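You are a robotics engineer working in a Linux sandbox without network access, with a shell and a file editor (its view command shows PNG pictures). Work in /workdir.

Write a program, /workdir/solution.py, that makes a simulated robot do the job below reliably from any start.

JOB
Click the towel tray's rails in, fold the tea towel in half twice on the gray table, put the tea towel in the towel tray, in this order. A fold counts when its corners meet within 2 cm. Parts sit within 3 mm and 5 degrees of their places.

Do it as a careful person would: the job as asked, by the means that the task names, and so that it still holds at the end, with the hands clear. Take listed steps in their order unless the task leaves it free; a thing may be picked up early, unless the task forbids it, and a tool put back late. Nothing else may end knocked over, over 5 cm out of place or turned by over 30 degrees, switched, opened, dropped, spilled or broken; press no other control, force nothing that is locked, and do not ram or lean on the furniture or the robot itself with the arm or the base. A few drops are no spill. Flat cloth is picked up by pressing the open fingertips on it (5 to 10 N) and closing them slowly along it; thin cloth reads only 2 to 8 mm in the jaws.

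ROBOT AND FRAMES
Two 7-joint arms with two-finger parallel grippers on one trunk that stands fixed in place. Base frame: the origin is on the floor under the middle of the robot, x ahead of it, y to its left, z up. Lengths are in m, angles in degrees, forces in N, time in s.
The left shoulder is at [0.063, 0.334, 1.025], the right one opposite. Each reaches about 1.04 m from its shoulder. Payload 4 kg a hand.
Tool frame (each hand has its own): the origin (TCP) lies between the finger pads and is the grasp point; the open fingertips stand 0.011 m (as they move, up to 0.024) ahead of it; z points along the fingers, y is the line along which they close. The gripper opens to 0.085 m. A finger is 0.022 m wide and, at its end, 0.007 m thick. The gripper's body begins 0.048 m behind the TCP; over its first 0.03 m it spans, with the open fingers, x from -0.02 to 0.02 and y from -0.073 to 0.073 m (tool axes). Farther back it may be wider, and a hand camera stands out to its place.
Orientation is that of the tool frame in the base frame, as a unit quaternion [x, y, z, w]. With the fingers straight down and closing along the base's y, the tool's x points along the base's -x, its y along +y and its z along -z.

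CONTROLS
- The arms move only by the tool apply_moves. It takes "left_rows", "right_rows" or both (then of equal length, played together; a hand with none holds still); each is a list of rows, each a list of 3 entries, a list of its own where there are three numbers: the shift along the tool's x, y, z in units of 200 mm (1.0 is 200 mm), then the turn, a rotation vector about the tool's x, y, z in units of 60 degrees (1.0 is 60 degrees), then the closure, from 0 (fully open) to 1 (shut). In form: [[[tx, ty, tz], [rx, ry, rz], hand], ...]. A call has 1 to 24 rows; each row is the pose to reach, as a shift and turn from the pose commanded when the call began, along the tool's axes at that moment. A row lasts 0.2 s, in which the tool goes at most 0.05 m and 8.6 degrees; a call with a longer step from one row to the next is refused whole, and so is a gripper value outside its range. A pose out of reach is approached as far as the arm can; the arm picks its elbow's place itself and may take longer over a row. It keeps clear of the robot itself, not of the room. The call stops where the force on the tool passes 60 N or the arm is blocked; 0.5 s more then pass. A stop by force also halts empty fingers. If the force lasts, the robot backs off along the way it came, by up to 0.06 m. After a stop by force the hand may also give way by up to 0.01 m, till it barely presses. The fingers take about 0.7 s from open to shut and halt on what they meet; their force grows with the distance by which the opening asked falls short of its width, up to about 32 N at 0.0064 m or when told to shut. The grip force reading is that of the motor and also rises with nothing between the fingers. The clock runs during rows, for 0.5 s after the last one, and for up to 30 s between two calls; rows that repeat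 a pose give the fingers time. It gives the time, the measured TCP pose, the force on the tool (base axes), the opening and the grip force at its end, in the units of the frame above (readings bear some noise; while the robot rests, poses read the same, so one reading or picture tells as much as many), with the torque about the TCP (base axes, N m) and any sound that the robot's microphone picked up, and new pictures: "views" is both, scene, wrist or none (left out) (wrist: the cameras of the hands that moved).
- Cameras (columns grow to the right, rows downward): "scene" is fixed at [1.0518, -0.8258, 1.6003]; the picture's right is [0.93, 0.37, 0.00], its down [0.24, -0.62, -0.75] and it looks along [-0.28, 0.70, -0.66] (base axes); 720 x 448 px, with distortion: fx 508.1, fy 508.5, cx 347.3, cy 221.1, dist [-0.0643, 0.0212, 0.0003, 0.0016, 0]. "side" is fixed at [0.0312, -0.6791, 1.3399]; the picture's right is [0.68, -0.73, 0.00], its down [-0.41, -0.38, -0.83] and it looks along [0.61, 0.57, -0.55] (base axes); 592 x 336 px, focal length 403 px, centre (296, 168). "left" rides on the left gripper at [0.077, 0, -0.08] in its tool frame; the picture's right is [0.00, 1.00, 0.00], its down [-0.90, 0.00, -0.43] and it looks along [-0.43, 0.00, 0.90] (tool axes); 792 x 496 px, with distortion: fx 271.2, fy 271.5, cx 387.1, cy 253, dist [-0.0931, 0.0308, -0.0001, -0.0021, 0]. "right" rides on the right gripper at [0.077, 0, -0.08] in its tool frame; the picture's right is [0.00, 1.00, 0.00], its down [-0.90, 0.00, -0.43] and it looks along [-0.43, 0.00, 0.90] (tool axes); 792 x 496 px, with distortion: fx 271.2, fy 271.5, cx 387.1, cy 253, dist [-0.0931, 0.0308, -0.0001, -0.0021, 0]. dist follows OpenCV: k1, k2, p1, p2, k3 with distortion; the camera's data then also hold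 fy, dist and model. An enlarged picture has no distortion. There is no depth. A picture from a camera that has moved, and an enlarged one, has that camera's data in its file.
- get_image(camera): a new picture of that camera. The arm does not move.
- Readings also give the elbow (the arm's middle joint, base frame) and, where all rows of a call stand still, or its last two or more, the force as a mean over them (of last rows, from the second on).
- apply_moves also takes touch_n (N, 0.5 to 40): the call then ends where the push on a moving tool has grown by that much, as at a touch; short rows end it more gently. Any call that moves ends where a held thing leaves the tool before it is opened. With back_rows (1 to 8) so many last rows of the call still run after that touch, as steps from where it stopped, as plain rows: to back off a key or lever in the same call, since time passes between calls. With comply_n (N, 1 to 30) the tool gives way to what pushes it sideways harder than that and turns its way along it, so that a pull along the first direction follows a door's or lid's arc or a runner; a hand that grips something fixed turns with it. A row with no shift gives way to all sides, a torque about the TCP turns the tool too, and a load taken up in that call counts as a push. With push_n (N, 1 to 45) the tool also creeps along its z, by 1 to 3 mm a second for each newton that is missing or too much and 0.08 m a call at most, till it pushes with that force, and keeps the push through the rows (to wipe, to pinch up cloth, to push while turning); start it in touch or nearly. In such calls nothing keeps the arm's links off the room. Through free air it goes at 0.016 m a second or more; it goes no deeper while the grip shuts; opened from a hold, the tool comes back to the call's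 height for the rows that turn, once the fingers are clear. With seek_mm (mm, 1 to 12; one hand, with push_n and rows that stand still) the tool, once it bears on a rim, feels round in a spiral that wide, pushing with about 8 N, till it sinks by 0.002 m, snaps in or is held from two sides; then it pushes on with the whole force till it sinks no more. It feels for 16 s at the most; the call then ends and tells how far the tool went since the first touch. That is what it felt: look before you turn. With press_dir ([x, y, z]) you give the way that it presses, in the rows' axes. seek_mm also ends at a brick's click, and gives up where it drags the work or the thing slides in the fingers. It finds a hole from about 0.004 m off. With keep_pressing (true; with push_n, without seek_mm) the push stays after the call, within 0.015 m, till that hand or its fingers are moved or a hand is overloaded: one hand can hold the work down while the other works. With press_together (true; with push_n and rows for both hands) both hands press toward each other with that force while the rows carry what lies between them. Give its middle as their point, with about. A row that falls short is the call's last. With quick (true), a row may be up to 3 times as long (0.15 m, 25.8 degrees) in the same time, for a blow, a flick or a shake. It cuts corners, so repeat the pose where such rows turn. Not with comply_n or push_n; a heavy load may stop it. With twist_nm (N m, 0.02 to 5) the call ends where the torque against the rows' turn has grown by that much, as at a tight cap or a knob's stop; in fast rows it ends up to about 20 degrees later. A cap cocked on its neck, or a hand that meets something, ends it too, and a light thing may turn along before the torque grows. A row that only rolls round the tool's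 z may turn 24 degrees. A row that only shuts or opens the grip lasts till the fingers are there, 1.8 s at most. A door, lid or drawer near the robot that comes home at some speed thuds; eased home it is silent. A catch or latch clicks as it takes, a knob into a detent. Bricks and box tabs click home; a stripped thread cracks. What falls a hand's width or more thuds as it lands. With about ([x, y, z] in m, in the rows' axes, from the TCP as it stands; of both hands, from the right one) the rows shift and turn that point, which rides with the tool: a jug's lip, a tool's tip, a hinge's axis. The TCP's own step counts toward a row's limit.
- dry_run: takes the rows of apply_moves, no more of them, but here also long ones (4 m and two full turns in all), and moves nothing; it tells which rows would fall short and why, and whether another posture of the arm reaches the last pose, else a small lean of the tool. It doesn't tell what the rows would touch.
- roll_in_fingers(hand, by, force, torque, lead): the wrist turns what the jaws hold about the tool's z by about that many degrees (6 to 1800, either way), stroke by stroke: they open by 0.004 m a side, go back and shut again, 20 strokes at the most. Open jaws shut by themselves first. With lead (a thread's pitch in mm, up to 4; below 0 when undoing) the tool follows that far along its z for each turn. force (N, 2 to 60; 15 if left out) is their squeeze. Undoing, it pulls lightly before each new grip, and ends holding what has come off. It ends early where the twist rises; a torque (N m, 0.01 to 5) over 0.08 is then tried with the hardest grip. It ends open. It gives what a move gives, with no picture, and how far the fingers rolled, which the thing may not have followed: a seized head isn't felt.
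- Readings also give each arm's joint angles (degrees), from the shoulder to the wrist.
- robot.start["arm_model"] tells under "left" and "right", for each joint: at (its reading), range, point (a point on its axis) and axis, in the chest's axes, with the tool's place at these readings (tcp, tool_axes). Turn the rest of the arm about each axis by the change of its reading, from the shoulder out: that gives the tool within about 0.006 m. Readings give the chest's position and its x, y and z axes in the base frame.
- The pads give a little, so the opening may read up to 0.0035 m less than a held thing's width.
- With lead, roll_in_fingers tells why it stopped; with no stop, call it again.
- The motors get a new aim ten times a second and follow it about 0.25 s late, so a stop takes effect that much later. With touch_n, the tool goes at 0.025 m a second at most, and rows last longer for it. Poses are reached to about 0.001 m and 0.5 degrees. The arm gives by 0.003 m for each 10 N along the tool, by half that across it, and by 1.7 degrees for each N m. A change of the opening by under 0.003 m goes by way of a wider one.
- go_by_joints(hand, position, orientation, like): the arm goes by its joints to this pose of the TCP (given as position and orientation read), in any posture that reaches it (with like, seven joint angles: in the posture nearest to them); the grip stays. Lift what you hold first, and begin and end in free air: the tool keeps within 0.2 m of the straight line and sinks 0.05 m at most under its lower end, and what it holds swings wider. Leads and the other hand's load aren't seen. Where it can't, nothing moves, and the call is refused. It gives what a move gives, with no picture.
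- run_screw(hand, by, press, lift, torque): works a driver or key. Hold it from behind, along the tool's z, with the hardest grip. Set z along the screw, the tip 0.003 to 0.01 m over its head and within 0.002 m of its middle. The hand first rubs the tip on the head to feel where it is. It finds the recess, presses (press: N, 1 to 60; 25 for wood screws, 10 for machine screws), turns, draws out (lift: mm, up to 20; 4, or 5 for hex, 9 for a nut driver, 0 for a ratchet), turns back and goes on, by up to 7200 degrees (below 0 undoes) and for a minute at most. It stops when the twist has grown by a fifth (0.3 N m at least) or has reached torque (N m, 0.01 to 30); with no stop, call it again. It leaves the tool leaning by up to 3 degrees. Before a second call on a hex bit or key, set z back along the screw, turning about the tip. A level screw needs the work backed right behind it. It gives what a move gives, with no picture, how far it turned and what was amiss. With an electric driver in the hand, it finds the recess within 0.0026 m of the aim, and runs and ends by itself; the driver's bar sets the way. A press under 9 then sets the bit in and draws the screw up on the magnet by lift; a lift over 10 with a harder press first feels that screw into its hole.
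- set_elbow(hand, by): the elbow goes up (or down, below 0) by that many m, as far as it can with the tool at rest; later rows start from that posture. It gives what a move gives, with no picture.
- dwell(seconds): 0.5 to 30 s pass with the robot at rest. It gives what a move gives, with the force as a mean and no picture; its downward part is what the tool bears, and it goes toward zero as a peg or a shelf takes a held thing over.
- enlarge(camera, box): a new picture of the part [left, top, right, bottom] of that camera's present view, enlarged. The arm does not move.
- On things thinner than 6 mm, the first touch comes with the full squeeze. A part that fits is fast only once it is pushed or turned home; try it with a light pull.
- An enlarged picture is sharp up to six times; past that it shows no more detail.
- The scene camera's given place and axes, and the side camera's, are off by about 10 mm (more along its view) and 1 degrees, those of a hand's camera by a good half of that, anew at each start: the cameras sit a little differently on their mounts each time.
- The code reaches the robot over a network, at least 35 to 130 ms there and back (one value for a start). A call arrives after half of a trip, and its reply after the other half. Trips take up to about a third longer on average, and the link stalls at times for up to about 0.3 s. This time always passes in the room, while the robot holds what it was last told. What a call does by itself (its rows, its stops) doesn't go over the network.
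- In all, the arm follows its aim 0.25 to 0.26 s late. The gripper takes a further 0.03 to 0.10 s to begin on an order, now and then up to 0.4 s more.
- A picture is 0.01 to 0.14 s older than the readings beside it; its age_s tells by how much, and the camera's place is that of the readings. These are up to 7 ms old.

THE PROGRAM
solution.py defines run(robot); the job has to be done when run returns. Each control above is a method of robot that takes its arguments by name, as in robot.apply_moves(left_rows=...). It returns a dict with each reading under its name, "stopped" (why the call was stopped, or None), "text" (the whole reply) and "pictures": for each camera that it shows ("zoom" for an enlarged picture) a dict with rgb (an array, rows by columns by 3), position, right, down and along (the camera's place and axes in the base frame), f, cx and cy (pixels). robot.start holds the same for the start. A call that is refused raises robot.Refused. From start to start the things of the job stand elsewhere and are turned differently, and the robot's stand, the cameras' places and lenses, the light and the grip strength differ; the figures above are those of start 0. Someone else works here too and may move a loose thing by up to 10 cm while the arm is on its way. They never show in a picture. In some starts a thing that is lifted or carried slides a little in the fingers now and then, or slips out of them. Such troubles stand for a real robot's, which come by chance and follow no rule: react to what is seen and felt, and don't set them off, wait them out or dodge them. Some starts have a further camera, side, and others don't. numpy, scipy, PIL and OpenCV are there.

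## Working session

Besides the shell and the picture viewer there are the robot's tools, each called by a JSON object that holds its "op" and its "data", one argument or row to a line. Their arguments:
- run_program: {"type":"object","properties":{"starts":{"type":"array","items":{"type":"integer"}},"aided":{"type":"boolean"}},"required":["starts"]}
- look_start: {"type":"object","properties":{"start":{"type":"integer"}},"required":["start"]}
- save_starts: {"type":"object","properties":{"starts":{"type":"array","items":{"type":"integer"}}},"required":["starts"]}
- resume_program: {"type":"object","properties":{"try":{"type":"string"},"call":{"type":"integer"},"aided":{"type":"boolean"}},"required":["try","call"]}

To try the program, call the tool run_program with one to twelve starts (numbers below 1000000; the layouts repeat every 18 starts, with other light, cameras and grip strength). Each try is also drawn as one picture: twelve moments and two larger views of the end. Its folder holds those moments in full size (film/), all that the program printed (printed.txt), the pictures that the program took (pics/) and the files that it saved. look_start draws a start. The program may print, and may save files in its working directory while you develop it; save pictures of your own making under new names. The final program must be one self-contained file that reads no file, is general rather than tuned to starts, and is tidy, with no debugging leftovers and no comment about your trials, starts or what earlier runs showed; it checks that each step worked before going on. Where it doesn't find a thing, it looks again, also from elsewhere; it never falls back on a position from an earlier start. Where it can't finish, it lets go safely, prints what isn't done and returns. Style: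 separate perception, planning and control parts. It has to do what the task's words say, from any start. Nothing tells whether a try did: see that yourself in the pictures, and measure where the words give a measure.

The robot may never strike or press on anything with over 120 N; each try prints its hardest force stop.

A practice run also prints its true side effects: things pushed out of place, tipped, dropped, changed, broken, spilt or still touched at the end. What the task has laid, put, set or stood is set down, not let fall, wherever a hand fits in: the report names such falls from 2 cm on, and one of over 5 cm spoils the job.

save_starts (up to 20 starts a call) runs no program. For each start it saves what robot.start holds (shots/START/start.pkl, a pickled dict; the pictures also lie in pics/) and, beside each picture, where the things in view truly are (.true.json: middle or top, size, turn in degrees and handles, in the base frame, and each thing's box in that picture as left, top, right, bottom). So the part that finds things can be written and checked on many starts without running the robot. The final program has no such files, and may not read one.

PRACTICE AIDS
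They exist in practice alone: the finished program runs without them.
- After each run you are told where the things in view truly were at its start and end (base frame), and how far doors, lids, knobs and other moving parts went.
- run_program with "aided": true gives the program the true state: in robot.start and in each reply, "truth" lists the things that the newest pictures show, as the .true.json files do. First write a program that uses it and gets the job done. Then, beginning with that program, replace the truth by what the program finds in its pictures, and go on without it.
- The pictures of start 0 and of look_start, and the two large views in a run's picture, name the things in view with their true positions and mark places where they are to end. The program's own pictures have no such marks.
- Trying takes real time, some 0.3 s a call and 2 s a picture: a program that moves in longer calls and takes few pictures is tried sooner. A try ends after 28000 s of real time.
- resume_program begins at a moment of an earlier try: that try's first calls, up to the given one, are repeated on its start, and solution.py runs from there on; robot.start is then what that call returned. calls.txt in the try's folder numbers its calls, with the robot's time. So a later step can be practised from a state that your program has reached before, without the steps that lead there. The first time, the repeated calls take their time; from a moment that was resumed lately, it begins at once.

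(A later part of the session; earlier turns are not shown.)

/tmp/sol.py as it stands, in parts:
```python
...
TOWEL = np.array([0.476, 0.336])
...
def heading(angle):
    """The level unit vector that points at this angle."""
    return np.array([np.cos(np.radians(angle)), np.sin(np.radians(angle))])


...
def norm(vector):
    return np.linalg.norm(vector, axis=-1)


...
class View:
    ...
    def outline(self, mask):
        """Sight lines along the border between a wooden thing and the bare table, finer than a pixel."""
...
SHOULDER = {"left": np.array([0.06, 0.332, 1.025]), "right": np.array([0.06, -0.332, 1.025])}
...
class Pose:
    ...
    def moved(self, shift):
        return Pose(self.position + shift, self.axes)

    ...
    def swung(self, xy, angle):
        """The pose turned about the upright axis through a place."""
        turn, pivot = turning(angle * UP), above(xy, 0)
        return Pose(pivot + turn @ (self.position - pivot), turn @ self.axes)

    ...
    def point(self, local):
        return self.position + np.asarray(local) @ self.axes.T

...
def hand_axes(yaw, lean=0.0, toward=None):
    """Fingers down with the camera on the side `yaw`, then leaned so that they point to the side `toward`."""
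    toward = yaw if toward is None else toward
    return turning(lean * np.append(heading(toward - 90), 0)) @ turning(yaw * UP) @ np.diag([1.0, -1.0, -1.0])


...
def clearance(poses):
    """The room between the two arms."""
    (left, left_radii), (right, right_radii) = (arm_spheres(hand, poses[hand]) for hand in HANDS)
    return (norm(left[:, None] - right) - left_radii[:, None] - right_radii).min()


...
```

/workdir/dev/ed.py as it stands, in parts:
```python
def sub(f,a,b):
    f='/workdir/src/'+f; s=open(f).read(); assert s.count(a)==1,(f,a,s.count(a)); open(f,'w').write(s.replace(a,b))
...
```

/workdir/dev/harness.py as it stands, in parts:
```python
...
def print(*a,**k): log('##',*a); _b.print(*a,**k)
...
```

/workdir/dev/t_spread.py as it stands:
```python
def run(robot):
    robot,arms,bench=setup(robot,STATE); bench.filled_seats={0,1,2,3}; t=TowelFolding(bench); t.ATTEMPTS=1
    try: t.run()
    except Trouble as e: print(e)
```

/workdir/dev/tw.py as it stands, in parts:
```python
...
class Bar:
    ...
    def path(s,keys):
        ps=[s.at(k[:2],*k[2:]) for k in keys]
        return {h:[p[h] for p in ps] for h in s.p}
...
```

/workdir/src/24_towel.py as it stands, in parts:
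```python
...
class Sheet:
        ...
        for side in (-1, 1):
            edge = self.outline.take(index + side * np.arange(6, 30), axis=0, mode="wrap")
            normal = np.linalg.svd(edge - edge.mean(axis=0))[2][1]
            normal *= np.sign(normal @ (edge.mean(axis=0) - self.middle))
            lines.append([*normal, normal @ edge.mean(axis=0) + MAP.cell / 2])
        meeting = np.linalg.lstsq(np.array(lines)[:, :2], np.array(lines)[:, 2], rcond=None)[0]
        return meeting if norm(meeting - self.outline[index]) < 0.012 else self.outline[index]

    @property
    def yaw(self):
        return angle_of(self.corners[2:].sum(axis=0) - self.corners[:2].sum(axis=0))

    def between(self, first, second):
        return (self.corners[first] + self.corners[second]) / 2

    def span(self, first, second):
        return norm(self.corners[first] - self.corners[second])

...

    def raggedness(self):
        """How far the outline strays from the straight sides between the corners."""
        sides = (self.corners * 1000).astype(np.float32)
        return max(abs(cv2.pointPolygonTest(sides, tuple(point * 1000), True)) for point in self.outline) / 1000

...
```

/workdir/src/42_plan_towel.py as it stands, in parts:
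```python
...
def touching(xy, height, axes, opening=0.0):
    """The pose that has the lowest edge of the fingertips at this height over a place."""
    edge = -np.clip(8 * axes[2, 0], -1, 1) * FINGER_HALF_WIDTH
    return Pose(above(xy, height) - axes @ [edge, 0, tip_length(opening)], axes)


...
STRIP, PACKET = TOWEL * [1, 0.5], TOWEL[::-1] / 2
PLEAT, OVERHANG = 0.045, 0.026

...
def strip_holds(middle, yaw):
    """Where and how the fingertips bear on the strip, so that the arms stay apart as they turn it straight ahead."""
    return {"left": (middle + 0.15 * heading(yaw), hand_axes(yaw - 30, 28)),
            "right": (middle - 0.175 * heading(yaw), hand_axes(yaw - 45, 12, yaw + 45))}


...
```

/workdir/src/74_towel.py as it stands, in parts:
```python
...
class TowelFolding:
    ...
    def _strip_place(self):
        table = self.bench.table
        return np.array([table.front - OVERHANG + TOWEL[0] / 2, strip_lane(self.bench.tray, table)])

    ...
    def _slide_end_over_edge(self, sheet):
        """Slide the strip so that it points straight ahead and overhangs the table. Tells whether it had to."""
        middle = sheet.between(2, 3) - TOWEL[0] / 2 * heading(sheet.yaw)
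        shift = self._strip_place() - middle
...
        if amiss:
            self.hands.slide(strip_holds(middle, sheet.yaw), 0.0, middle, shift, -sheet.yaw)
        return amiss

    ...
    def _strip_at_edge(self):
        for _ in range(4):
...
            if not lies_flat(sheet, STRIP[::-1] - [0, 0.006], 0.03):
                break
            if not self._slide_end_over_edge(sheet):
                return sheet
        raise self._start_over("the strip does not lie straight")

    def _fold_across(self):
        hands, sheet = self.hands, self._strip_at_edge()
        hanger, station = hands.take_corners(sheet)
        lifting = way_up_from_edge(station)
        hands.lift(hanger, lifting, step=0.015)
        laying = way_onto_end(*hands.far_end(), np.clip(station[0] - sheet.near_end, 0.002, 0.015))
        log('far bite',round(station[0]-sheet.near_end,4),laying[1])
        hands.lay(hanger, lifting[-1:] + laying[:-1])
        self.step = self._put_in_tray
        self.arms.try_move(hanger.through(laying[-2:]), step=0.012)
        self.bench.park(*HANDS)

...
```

View /workdir/v/m.png

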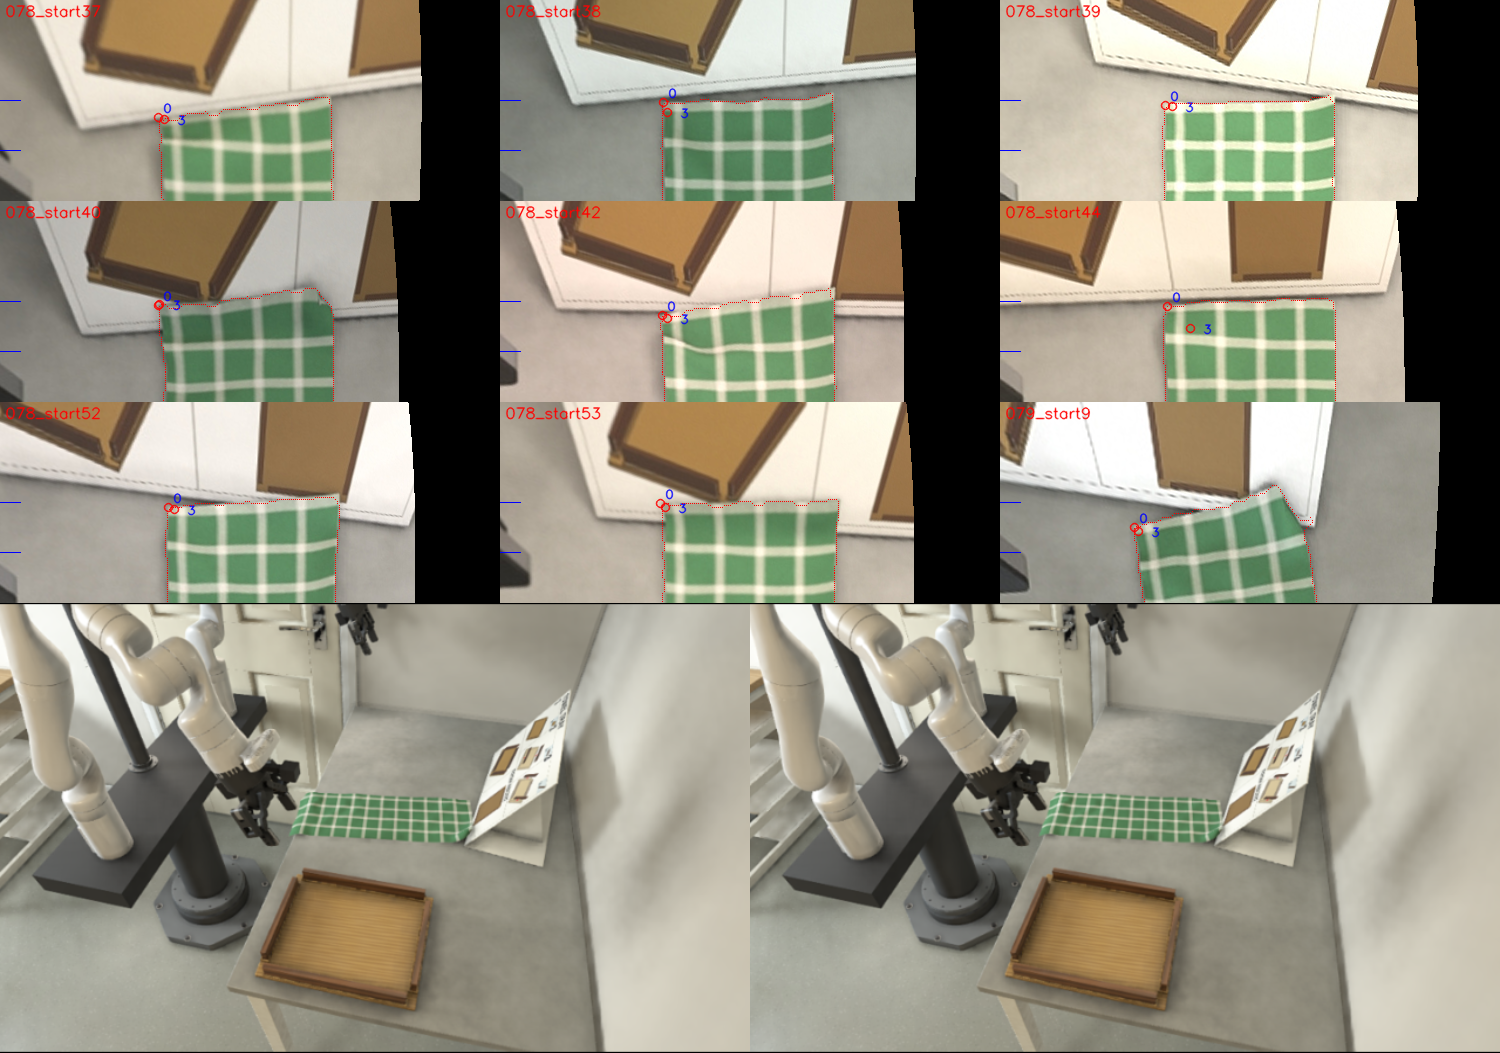

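```bash
cd /workdir && PYTHONPATH=dev python3 - <<'EOF'
from ed import *
between('24_towel.py','''    @property
    def near_end(self)''','    def raggedness','''    def side(self, first, second):
        """The middle of the outline between two corners, whatever the corners themselves do."""
        away = norm(self.outline - self.between(first, second))
        return np.median(self.outline[away < away.min() + 0.3 * self.span(first, second)], axis=0)

''')
between('74_towel.py','        middle = sheet.between(2, 3) - TOWEL[0]','        shift = self._strip_place()','''        hanging = max(0, TOWEL[0] - 0.016 - norm(sheet.side(2, 3) - sheet.side(0, 1)))
        middle = sheet.side(0, 1) + (TOWEL[0] / 2 - hanging) * heading(sheet.yaw)
''')
sub('74_towel.py','np.clip(station[0] - sheet.near_end, 0.002','np.clip(station[0] - sheet.side(0, 1)[0], 0.002')
sub('74_towel.py','station[0]-sheet.near_end','station[0]-sheet.side(0,1)[0]')
sub('74_towel.py','STRIP[::-1] - [0, 0.006], 0.03','STRIP[::-1] - [0, 0.02], 0.045')
sub('42_plan_towel.py','(middle + 0.15 * heading(yaw), hand_axes(yaw - 30, 28))','(middle + 0.145 * heading(yaw), hand_axes(yaw - 30, 35))')
sub('42_plan_towel.py','0.045, 0.026','0.045, 0.025')
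EOF
python - <<'EOF'
import sys; sys.path.insert(0,'/workdir/dev')
from lib import *
for y0,y1 in ((0.02,-0.09),(0.02,-0.06),(0.078,0.04)):
    m=np.array([0.625,y0]); H={h:touching(xy,0,ax) for h,(xy,ax) in strip_holds(m,90).items()}
    out=[]
    for s in np.linspace(0,1,7):
        P={h:p.swung(m,-90*s).moved(s*np.array([0.708-0.625,y1-y0,0])) for h,p in H.items()}
        out.append((round(float(clearance(P)),3),round(float(norm(P['left'].point([0,0,-0.31])-SHOULDER['left'])),3)))
    print(out)
EOF
./mkt 061_start9 < dev/t_spread.py
```

```text
[(0.115, 0.575), (0.115, 0.583), (0.115, 0.597), (0.115, 0.617), (0.115, 0.644), (0.115, 0.678), (0.102, 0.716)]
[(0.115, 0.575), (0.115, 0.58), (0.115, 0.591), (0.115, 0.61), (0.115, 0.635), (0.115, 0.666), (0.098, 0.703)]
[(0.115, 0.544), (0.115, 0.547), (0.115, 0.558), (0.115, 0.575), (0.115, 0.6), (0.115, 0.631), (0.083, 0.666)]
```

{"op": "resume_program", "data": {
  "try": "061_start9",
  "call": 288,
  "aided": true
}}

```text
start 9: the program ran to its end; ended at 852 s after 107 calls; force stops 0; side effects: panel door leaf is still touched; picture: runs/080_start9/film.png
truly, at the start (base frame, m): long rail middle [0.663, 0.345, 0.757], turned -95.0 degrees; long rail middle [0.735, 0.421, 0.757], turned -104.0 degrees; short rail middle [0.651, 0.189, 0.757], turned -161.0 degrees; short rail middle [0.766, -0.289, 0.757], turned 180.0 degrees; tea towel middle [0.777, 0.004, 0.758], its own corners [[0.686, 0.104, 0.741], [0.706, -0.051, 0.741], [0.901, -0.075, 0.742], [0.873, 0.133, 0.742]], 23% lying open; gray table top [0.845, -0.075, 0.74], turned -90.0 degrees; towel tray top [0.71, -0.45, 0.749], turned -90.0 degrees; towel tray middle [0.71, -0.45, 0.747], turned -90.0 degrees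; door lever middle [0.339, 0.522, 1.021], turned to -0.0 degrees (shut 0.0, open 40.0)
truly, at the end (base frame, m): long rail middle [0.705, -0.579, 0.766], turned 90.0 degrees; long rail middle [0.706, -0.329, 0.766], turned 90.0 degrees; short rail middle [0.855, -0.454, 0.766], turned 90.0 degrees; short rail middle [0.555, -0.453, 0.766], turned 90.0 degrees; tea towel middle [0.655, -0.066, 0.744], its own corners [[0.766, 0.01, 0.742], [0.772, 0.015, 0.749], [0.772, 0.014, 0.751], [0.767, 0.009, 0.741]], 26% lying open; gray table top [0.845, -0.075, 0.74], turned -90.0 degrees; towel tray top [0.705, -0.454, 0.749], turned -90.0 degrees; towel tray middle [0.705, -0.454, 0.747], turned -90.0 degrees; towel tray leaflet middle [1.048, 0.054, 0.873], turned -99.0 degrees
truly, parts that move: door lever turns from 0 (shut) to 40 (open) degrees: -0 at the start, -0 to -0 on the way, -0 at the end
Towel: stopped in row 5 (left hand): the arm was blocked (upper arm on something outside); the commanded pose is now the measured one; looking again.
the towel is not in the tray
```

```bash
cd /workdir && ls && wc -l src/*.py && ./lg 080_start9 "." 200 | tail -60
```

```text
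dev
ends
last
lg
log.txt
mk
mkt
mont.py
pick
pics
pk
runs
shots
show
solution.py
sp
src
src_v1
src_v2
src_v3
start0
trs
tws
v
    16 src/00_head.py
    73 src/10_geom.py
   134 src/20_view.py
   296 src/22_parts.py
   112 src/24_towel.py
   287 src/40_plan.py
   224 src/42_plan_towel.py
   146 src/60_ctl.py
   198 src/70_bench.py
   287 src/72_rails.py
   296 src/74_towel.py
    12 src/90_run.py
  2081 total
59 t=716/267 {'push_n': 5.5} L [0.8529,0.2449,0.7675] F[-1.6,-0.1,7.0] g0.0001 | R [0.8549,-0.2049,0.7674] F[0.0,1.1,5.5] g0.0004 
60 t=718/268  L [0.8498,0.2465,0.812] F[-0.1,-0.3,-0.6] g0.0001 | R [0.8534,-0.2056,0.8104] F[0.2,0.6,-0.7] g0.0004 
pull (3,2)
61 t=722/271  L [0.6173,0.0179,1.0757] F[0.4,0.1,-0.6] g0.0852 | R [0.5794,-0.4179,1.0382] F[0.4,0.5,-1.2] g0.0851 
62 get_image left towel [[0.528,0.257,0.741],[0.528,-0.216,0.741],[0.864,-0.219,0.741],[0.866,0.257,0.741]] open 1.0 top 0.747 
sheet 0 [[0.527,0.257],[0.526,-0.22],[0.867,-0.221],[0.867,0.259]] [0.476 0.481 0.341 0.34  0.587 0.588] rag 0.005
63 t=726/274  L [0.6955,0.2467,0.8194] F[-0.3,0.0,-0.3] g0.0453 | R [0.6944,-0.2061,0.8193] F[0.1,-0.2,0.2] g0.0452 
64 t=728/276  L [0.6948,0.2446,0.7638] F[0.1,0.4,0.4] g0.0453 | R [0.6942,-0.2083,0.7638] F[0.8,0.0,0.3] g0.0452 
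65 get_image left towel [[0.528,0.257,0.741],[0.528,-0.216,0.741],[0.864,-0.219,0.741],[0.865,0.257,0.741]] open 1.0 top 0.747 
match 6311 0.9256853113611155
66 get_image right 
match 6384 0.880795739348371
67 t=747/318 {'push_n': 6} L [0.6964,0.2442,0.7658] F[-0.7,-0.7,5.7] g0.0023 | R [0.6958,-0.2083,0.7655] F[0.8,2.0,7.3] g0.0025 
68 t=752/331  L [0.491,0.2424,0.9351] F[-0.6,0.8,0.9] g0.0023 | R [0.4915,-0.2059,0.9352] F[0.1,-0.6,-0.8] g0.0025 
69 t=754/335  L [0.4395,0.2448,0.9321] F[-0.7,-0.1,0.0] g0.0023 | R [0.4423,-0.2045,0.9334] F[-0.7,-0.4,-1.3] g0.0025 
70 t=760/350  L [0.6757,0.2424,0.7838] F[-0.1,0.0,-0.2] g0.0023 | R [0.6749,-0.2029,0.7848] F[-0.5,0.6,-0.2] g0.0025 
71 t=760/353  L [0.7008,0.2438,0.7701] F[0.4,-0.3,0.8] g0.0023 | R [0.7021,-0.2039,0.7699] F[-0.5,0.1,1.6] g0.0025 
72 t=767/370  L [0.7006,0.2437,0.7702] F[0.1,-1.0,-0.1] g0.0277 | R [0.7021,-0.2037,0.7701] F[0.5,0.6,0.2] g0.0276 
73 t=769/373  L [0.717,0.2441,0.8289] F[-0.1,0.4,-0.7] g0.0277 | R [0.7171,-0.2042,0.8298] F[0.4,0.0,-0.8] g0.0276 
74 t=770/373 {'by': 0.2} L [0.717,0.2443,0.8285] F[-0.7,0.2,0.2] g0.0277 ['left hand out of reach,approached as far as the arm can: row 1']
75 t=774/376  L [0.5726,0.019,0.9805] F[-0.7,-1.0,0.8] g0.0851 | R [0.5792,-0.4186,1.0421] F[0.2,0.1,-0.4] g0.0852 
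76 get_image left towel [[0.549,0.257,0.742],[0.552,-0.217,0.742],[0.553,-0.219,0.741],[0.552,0.259,0.741]] open 0.51 top 0.749 
sheet 1 [[0.549,0.259],[0.55,-0.223],[0.724,-0.216],[0.719,0.259]] [0.482 0.475 0.174 0.17  0.506 0.51 ] rag 0.010
77 t=778/381  L [0.6293,0.1624,0.8271] F[0.2,0.5,-0.7] g0.0 | R [0.6376,-0.1531,0.8275] F[-0.3,-0.3,0.0] g0.0 
78 t=780/383  L [0.6308,0.162,0.77] F[0.3,-0.3,-0.5] g0.0 | R [0.6384,-0.156,0.7704] F[0.3,0.1,-0.9] g0.0 
79 t=782/387 {'push_n': 5.5} L [0.6321,0.163,0.7673] F[-1.8,-0.4,4.8] g0.0 | R [0.6372,-0.1573,0.7661] F[0.0,0.0,6.3] g0.0 
80 t=787/403 {'push_n': 5.5} L [0.7935,0.0364,0.7677] F[0.7,1.0,1.7] g0.0 | R [0.5361,-0.1521,0.766] F[1.0,0.1,3.1] g0.0 
81 t=791/415 {'push_n': 5.5} L [0.8524,-0.0883,0.7677] F[-1.2,0.7,2.4] g0.0 | R [0.5312,-0.0915,0.7657] F[-1.0,-0.2,3.1] g0.0 
82 t=792/418  L [0.8518,-0.0894,0.8154] F[0.1,-0.5,-0.1] g0.0 | R [0.5314,-0.0913,0.8134] F[-0.1,0.4,-0.1] g0.0 
83 t=793/419 {'by': 0.2} L [0.852,-0.0895,0.8152] F[-0.4,0.5,0.9] g0.0 ['left hand out of reach,approached as far as the arm can: row 1']
84 t=797/421  L [0.6454,-0.0196,1.0133] F[0.4,-0.1,0.0] g0.0849 | R [0.5786,-0.4187,1.0389] F[-0.6,-0.1,0.3] g0.0852 
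85 get_image left towel [[0.941,-0.002,0.749],[0.475,-0.009,0.735],[0.473,-0.007,0.731],[0.942,-0.004,0.747]] open 0.5 top 0.769 
sheet 1 [[0.484,-0.004],[0.48,-0.175],[0.946,-0.17],[0.949,0.001]] [0.171 0.171 0.466 0.466 0.491 0.501] rag 0.014
86 t=800/425  L [0.5804,0.3317,1.037] F[-0.7,0.3,-0.4] g0.0849 
87 t=802/426  L [0.5803,0.3301,1.0397] F[-0.1,-0.2,0.0] g0.0849 
88 t=808/429  L [0.7197,0.2002,1.0802] F[-0.3,-0.3,0.5] g0.0849 
89 t=815/433  R [0.7204,-0.2004,1.0796] F[-0.2,-0.1,0.0] g0.0852 
90 t=818/435  L [0.4584,-0.0147,0.8786] F[-0.2,0.0,0.9] g0.0501 | R [0.4614,-0.1541,0.8827] F[-0.7,0.4,-0.1] g0.0502 
91 t=823/440  L [0.4772,-0.0178,0.7666] F[-1.0,0.3,0.4] g0.0501 | R [0.4767,-0.1507,0.7647] F[0.2,-0.2,0.2] g0.0502 
92 t=825/446  L [0.4721,-0.0149,0.744] F[-0.7,0.6,5.4] g0.0024 | R [0.4721,-0.1546,0.7435] F[-0.1,-0.5,7.2] g0.0026 
93 get_image left towel [[0.941,-0.002,0.749],[0.472,-0.005,0.744],[0.471,-0.007,0.744],[0.942,-0.004,0.747]] open 0.5 top 0.769 
JAWS [0.0024,0.0026]
94 t=831/468  L [0.4651,-0.0143,0.9868] F[-0.9,-0.4,0.0] g0.0024 | R [0.4666,-0.154,0.9875] F[0.6,-0.1,-0.5] g0.0026 
95 t=833/475  L [0.5188,-0.0135,0.9872] F[0.3,-0.3,-0.2] g0.0024 | R [0.5192,-0.1537,0.9885] F[-0.8,-0.6,0.1] g0.0026 
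96 get_image left towel [[0.757,0.012,0.742],[0.519,-0.004,0.986],[0.518,-0.006,0.99],[0.758,0.011,0.741]] open 0.27 top 0.99 
97 get_image right 
far [[0.768,-0.156],[0.762,0.004]] [[0.769,-0.156],[0.76,0.015]]
far bite 0.007 (np.float64(0.7426171787547408),np.float64(-0.07043561629406618),0.025,90,0)
98 t=839/499  L [0.7429,0.0055,0.7777] F[-0.3,-1.1,-0.2] g0.0024 | R [0.7409,-0.1361,0.7785] F[0.7,1.5,-0.2] g0.0026 
99 t=842/507  L [0.7431,0.0059,0.7781] F[0.9,-0.5,-1.1] g0.0279 | R [0.7411,-0.136,0.7786] F[0.2,0.3,0.5] g0.028 
100 t=843/510  L [0.7878,0.0054,0.7779] F[0.7,0.2,-1.3] g0.0279 | R [0.7855,-0.1348,0.777] F[0.1,0.0,-0.5] g0.028 
101 t=844/511  L [0.7843,0.0427,0.8002] F[0.6,-0.7,-0.2] g0.0279 | R [0.7826,-0.1742,0.8001] F[0.2,-0.1,-0.3] g0.028 
102 t=846/512  L [0.7838,0.0449,0.8797] F[-0.4,-0.2,-0.2] g0.0279 | R [0.7838,-0.1745,0.8795] F[-0.8,0.4,-0.2] g0.028 
103 t=848/514  L [0.7618,0.0971,0.9534] F[-0.1,-0.6,0.0] g0.0279 | R [0.7605,-0.1829,0.9572] F[-0.4,0.7,2.3] g0.028 ['the left upper arm leant on something,up to 26 N','stopped in row 5 (left hand): t
## Towel: stopped in row 5 (left hand): the arm was blocked (upper arm on something outside); the commanded pose is now the measured one; looking again.
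104 t=849/515  L [0.7491,0.0922,0.9531] F[0.4,0.4,-0.2] g0.0279 | R [0.7546,-0.1983,0.9619] F[-0.1,-1.7,1.0] g0.028 ['the left upper arm leant on something,up to 52 N','hardest press of base,trunk or 
105 t=850/515  L [0.7399,0.093,0.9571] F[0.5,-0.8,-1.2] g0.0279 | R [0.7491,-0.2051,0.9705] F[0.3,-0.2,1.0] g0.028 ['the left upper arm leant on something,up to 59 N','hardest press of base,trunk or a
106 t=851/516  L [0.7307,0.0917,0.9607] F[-0.5,0.1,-0.3] g0.0279 | R [0.7418,-0.2203,0.9762] F[0.5,-0.5,1.2] g0.028 ['the left upper arm leant on something,up to 47 N','hardest press of base,trunk or 
107 t=852/517  L [0.7232,0.0928,0.9627] F[0.5,0.1,-0.5] g0.0279 | R [0.7381,-0.228,0.981] F[0.0,-0.7,0.3] g0.028 ['the left upper arm leant on something,up to 65 N','hardest press of base,trunk or arm
## the towel is not in the tray
```

```bash
cd /workdir && cat src/74_towel.py
```

```text
class TowelHandling:
    """Looks at the towel, takes hold of it, slides it and lays it down."""

    LAYER_GAP = 0.0012
    SHELF_OPENING = 0.05

    def __init__(self, bench):
        self.bench, self.arms = bench, bench.arms

    def look(self, xy, height, hand="left", yaw=0.0, level=0.002):
        """The towel as seen from above. The camera follows it if it is not at this place."""
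        bench = self.bench
        for shift in (0.2, -0.4, 0.0):
            bench.travel({hand: overhead_pose(hand, xy, height, yaw), other_hand(hand): parking_pose(other_hand(hand))},
                         opening=FULL_OPENING, rest=3)
            sheet = find_towel(self.arms.look(hand), level)
            if sheet is not None and (norm(sheet.middle - xy) < 0.3 * height or not shift):
                log('sheet',FOLDS(),sheet.corners.round(3).tolist(),np.array([sheet.span(*p) for p in EDGES+DIAGONALS]).round(3),'rag %.3f'%sheet.raggedness())
                return sheet
            xy = xy + [0, shift] if sheet is None else sheet.middle
        raise Trouble("the towel was not found")

    def far_end(self):
        """Where the strip ends beyond the raised hands. Each camera sees the corner on the other side.

        The x is that of the open side, on the left, since the folded side stands up a little.
        """
        from_left, from_right = (find_towel(self.arms.look(hand, masked=False), beyond=self.arms.aim[hand].position[0] + 0.09)
                                 for hand in HANDS)
        if from_left is None or from_right is None:
            raise Trouble("the towel's far end was not found")
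        log('far',from_left.corners[2:].round(3).tolist(),from_right.corners[2:].round(3).tolist())
        return ((from_left.corners[3, 0] + from_right.corners[3, 0]) / 2,
                (from_left.corners[2, 1] + from_right.corners[3, 1]) / 2)

    def check_hold(self, hands, layers=1):
        if min(self.arms.gap(hand) for hand in hands) < 0.5 * layers * self.LAYER_GAP:
            raise Trouble("the fingers have no hold of the towel")

    def propped(self, hand):
        """Whether a fold stands crosswise in the jaws. They then hold the outer layer only."""
        return self.arms.gap(hand) > 4.1 * self.LAYER_GAP

    def pinch(self, left, right, flat_sheet=None):
        """Gather a pleat that runs through two places, one for each hand. Gives the hanger."""
        arms, line = self.arms, unit(left - right)
        camera_side = -line if norm(left - right) > 0.3 else line
        self.bench.come_down({"left": (left, hand_axes(angle_of(camera_side))),
                              "right": (right, hand_axes(angle_of(-camera_side)))}, PLEAT, 0.006)
        if flat_sheet and not all(flat_sheet.matches(arms.look(hand)) for hand in HANDS):
            raise Trouble("the towel has moved")
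        widths = [*[PLEAT] * 4, *np.linspace(PLEAT, 0, 9), 0]
        arms.press_along({hand: [(arms.aim[hand].backed(tip_length(width) - tip_length(PLEAT)), width) for width in widths]
                          for hand in HANDS}, 6)
        self.check_hold(HANDS, 2)
        ease = 0.0015 * np.append(line, 0)
        return Hanger({"left": arms.pose("left").moved(-ease), "right": arms.pose("right").moved(ease)},
                      above((left + right) / 2, 0.002), angle_of(line))

    def stroke(self, strokes):
        plan = share_strokes(strokes, self.bench.table)
        if plan:
            self.bench.drag(plan, 0.012)

    def lift(self, hanger, stations, step=0.022):
        self.arms.move(hanger.through(stations), step=step, rest=3)
        self.check_hold(hanger.poses)

    def lay(self, hanger, stations):
        self.arms.move(hanger.through(stations), step=0.015)
        self.arms.grip(hanger.poses, 0.028, rows=4)

    def lift_off(self, hands):
        self.arms.withdraw({hand: self.arms.aim[hand].moved([0.015, 0, 0.06]) for hand in hands})

    def slide(self, places, opening, pivot, shift, turn=0.0):
        """Press the fingertips on the folded towel at their places, and shift it while turning it about a pivot."""
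        arms = self.arms
        self.bench.come_down(places, opening, 0.009)
        arms.press_along({hand: [(arms.aim[hand], opening)] * 4 for hand in places}, 5.5)
        shares = np.linspace(0, 1, 2 + int(max(norm(shift) / 0.006, abs(turn) / 2.4)))
        arms.press_along({hand: [(arms.aim[hand].swung(pivot, share * turn).moved(share * np.append(shift, 0)), opening)
                                 for share in shares] for hand in places}, 5.5)
        arms.rise(places)

    def slide_packet(self, xy, shift, turn=0.0):
        self.slide({"left": (xy, hand_axes(-turn / 2))}, 0.08, xy, shift, turn)

    def _shelve(self, hanger, stations):
        """Paths that lead the lower fingertips of the opened hands through these stations."""
        return {hand: [on_lower_pad(pose, self.SHELF_OPENING) for pose in path]
                for hand, path in hanger.through(stations).items()}

    def _bite(self, poses):
        """Rows that shut the upper fingers onto the lower ones, which stay where they are."""
        return {hand: [(on_lower_pad(pose, width), width) for width in np.linspace(self.SHELF_OPENING, 0, 8)]
                for hand, pose in poses.items()}

    def take_corners(self, sheet):
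        """Take the corners of the strip's overhanging end. Gives the hanger and its station."""
        arms = self.arms
        hanger, stations = jaws_at_corners(sheet.between(0, 1)[1], self.bench.table)
        self.bench.park(*HANDS)
        for hand in HANDS:
            arms.assume(hand, sideways_pose(hand), arms.SIDEWAYS)
        arms.move({hand: [pose] for hand, pose in hanger.at(*stations[0]).items()}, opening=self.SHELF_OPENING)
        arms.move(self._shelve(hanger, stations), step=0.015, rest=2)
        arms.play(self._bite(hanger.at(*stations[-1])))
        self.check_hold(HANDS, 3)
        return hanger, stations[-1]

    def take_at_edge(self, sheet):
        """Slide the packet's fold off the table into the right hand's waiting jaws. Gives the hanger and its station."""
        arms, bench = self.arms, self.bench
        fold = sheet.between(0, 1)
        hanger, stations = jaws_at_edge(fold[1], bench.table)
        bench.park(*HANDS)
        bench.travel(hanger.at(*stations[0]), opening=self.SHELF_OPENING)
        arms.place("right", *self._shelve(hanger, stations)["right"])
        bite = self._bite(hanger.at(*stations[-1]))
        for push in (fold[0] - stations[-1][0] + 0.04, 0.008, 0.008):
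            if not arms.opening["right"]:
                arms.play({"right": bite["right"][::-1]})
            self.slide_packet(fold + [0.14, 0], [-push, 0])
            arms.play(bite)
            if not self.propped("right"):
                break
        bench.park("left")
        self.check_hold(["right"], 4)
        return hanger, stations[-1]

    def let_go(self):
        """Lay what the hands still hold on the table, and take them away."""
        arms, table = self.arms, self.bench.table
        holding = [hand for hand in HANDS if arms.opening[hand] == 0 and arms.gap(hand) > self.LAYER_GAP / 2
                   and arms.aim[hand].position[2] > TABLE_Z + 0.04]
        with suppress(Trouble):
            if holding:
                ahead = max(0, table.front + 0.12 - min(arms.aim[hand].position[0] for hand in holding))
                arms.try_move({hand: [arms.aim[hand].moved([ahead, 0, 0])] for hand in holding}, step=0.02, touch_n=8)
                arms.try_move({hand: [arms.aim[hand].raised(TABLE_Z + 0.04 - arms.aim[hand].position[2])]
                               for hand in holding}, step=0.02, touch_n=5)
        self.bench.clear_hands()


class TowelFolding:
    """Spreads the towel, folds it to a strip and then to a packet, and lays that in the tray.

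    For the first fold the towel is lifted along its middle line, so that its halves hang together.
    A pinch from above gets only the top layer, so after that the towel is taken where it overhangs the table.
    """

    ATTEMPTS = 6
    FLATNESS = (0.008, 0.009, 0.011, 0.013)

    def __init__(self, bench):
        self.bench, self.arms, self.hands = bench, bench.arms, TowelHandling(bench)
        self.step = self._fold_lengthwise

    def run(self):
        for _ in range(self.ATTEMPTS):
            try:
                while self.step:
                    self.step()
                break
            except Trouble as trouble:
                print(f"Towel: {trouble}; looking again.")
                self.hands.let_go()
        else:
            raise Trouble("the towel is not in the tray" if self.step == self._put_in_tray else "it is not folded twice")
        self._check_tray()

    def _ahead(self, distance):
        """The place in the towel's lane that lies this far from the table's front edge."""
        return np.array([self.bench.table.front + distance, towel_lane(self.bench.tray)])

    def _strip_place(self):
        table = self.bench.table
        return np.array([table.front - OVERHANG + TOWEL[0] / 2, strip_lane(self.bench.tray, table)])

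    def _start_over(self, reason):
        self.step = self._fold_lengthwise
        return Trouble(reason)

    def _shake_out(self, sheet):
        """Hang the towel from its near corners and let those go over the table's edge. What is turned over drops open."""
        hands = self.hands
        hanger = hands.pinch(*(sheet.inside(corner + [0.03, 0], 0.024) for corner in sheet.corners[:2]))
        laying = way_back_over_edge(*self._ahead(0))
        hands.lift(hanger, way_up(hanger, laying[0]))
        hands.lay(hanger, laying)
        self.arms.rise(HANDS)

    def _spread(self):
        place = self._ahead(0.035 + TOWEL[1] / 2)
        for shaken, tolerance in enumerate(self.FLATNESS):
            spreading = Spreading(rectangle(place, TOWEL), FAR_EDGE if shaken else None)
            while True:
                sheet = self.hands.look(place + [0.01, 0], 0.43)
                if spreading.done(sheet, tolerance):
                    return sheet
                if spreading.stuck(sheet):
                    break
                self.hands.stroke(spreading.next_strokes(sheet))
                log('pull',spreading.pulled[-1])
            log('pull sweep')
            self._shake_out(sheet)
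        raise Trouble("the towel would not lie flat")

    def _fold_lengthwise(self):
        hands, sheet = self.hands, self._spread()
        left, right = sheet.between(0, 3), sheet.between(1, 2)
        inset = 0.014 * unit(left - right)
        hanger = hands.pinch(left - inset, right + inset, sheet)
        laying = way_ahead_over_edge(*self._ahead(0))
        hands.lift(hanger, way_up(hanger, laying[0]))
        hands.lay(hanger, laying)
        self.step = self._turn_strip
        hands.lift_off(HANDS)

    def _slide_end_over_edge(self, sheet):
        """Slide the strip so that it points straight ahead and overhangs the table. Tells whether it had to."""
        hanging = max(0, TOWEL[0] - 0.016 - norm(sheet.side(2, 3) - sheet.side(0, 1)))
        middle = sheet.side(0, 1) + (TOWEL[0] / 2 - hanging) * heading(sheet.yaw)
        shift = self._strip_place() - middle
        amiss = abs(sheet.yaw) > 2.5 or abs(shift[0]) > 0.006 or abs(shift[1]) > 0.012
        if amiss:
            self.hands.slide(strip_holds(middle, sheet.yaw), 0.0, middle, shift, -sheet.yaw)
        return amiss

    def _turn_strip(self):
        """Check the first fold, draw the strip straight by its ends if need be, and give it a quarter turn."""
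        place = self._ahead(0.128)
        for _ in range(3):
            sheet = self.hands.look(place + [0.02, 0], 0.33)
            if lies_flat(sheet, STRIP, 0.018) and norm(sheet.middle - place) < 0.04:
                self.step = self._fold_across
                self._slide_end_over_edge(sheet.facing(90))
                return
            self.hands.stroke([(end + 0.03 * unit(sheet.middle - end), place + [0, side * (TOWEL[0] / 2 - 0.026)])
                               for end, side in ((sheet.between(0, 3), 1), (sheet.between(1, 2), -1))])
        raise self._start_over("the corners of the first fold do not meet")

    def _strip_at_edge(self):
        for _ in range(4):
            sheet = self.hands.look(self._strip_place() - [0.027, 0], 0.36, yaw=-90)
            if not lies_flat(sheet, STRIP[::-1] - [0, 0.02], 0.045):
                break
            if not self._slide_end_over_edge(sheet):
                return sheet
        raise self._start_over("the strip does not lie straight")

    def _fold_across(self):
        hands, sheet = self.hands, self._strip_at_edge()
        hanger, station = hands.take_corners(sheet)
        lifting = way_up_from_edge(station)
        hands.lift(hanger, lifting, step=0.015)
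        laying = way_onto_end(*hands.far_end(), np.clip(station[0] - sheet.side(0, 1)[0], 0.002, 0.015))
        log('far bite',round(station[0]-sheet.side(0,1)[0],4),laying[1])
        hands.lay(hanger, lifting[-1:] + laying[:-1])
        self.step = self._put_in_tray
        self.arms.try_move(hanger.through(laying[-2:]), step=0.012)
        self.bench.park(*HANDS)

    def _packet_at_edge(self):
        """Check the second fold, and slide the packet till that fold lies along the table's front edge."""
        goal = np.array([self.bench.table.front + 0.005 + PACKET[1] / 2, 0.08])
        for _ in range(4):
            sheet = self.hands.look(goal + [0.06, -0.02], 0.33)
            if not lies_flat(sheet, PACKET, 0.022):
                raise self._start_over("the corners of the second fold do not meet")
            if abs(sheet.yaw) < 4 and abs(sheet.middle[0] - goal[0]) < 0.012 and abs(sheet.middle[1] - goal[1]) < 0.03:
                return sheet
            self.hands.slide_packet(sheet.middle, goal - sheet.middle, -sheet.yaw)
        raise Trouble("the towel would not slide to the table's edge")

    def _put_in_tray(self):
        bench, hands = self.bench, self.hands
        hanger, station = hands.take_at_edge(self._packet_at_edge())
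        lifting = way_off_edge(station, bench.tray.xy[1])
        hands.lift(hanger, lifting)
        bench.locate_tray_from_left()
        hands.lay(hanger, lifting[-1:] + way_into_tray(bench.tray, bench.table))
        self.step = None
        hands.lift_off(["right"])

    def _check_tray(self):
        """The outline of the towel is too large or askew unless its corners meet."""
        tray = self.bench.tray
        sheet = self.hands.look(tray.xy + [0.02, 0], 0.33, "right", level=TRAY_FLOOR + 0.004)
        if tray.distance(sheet.outline).max() > -SLOT_INSET:
            raise Trouble("the towel hangs over a rail")
        if not lies_flat(sheet, PACKET, 0.022):
            raise Trouble("the corners no longer meet")
```

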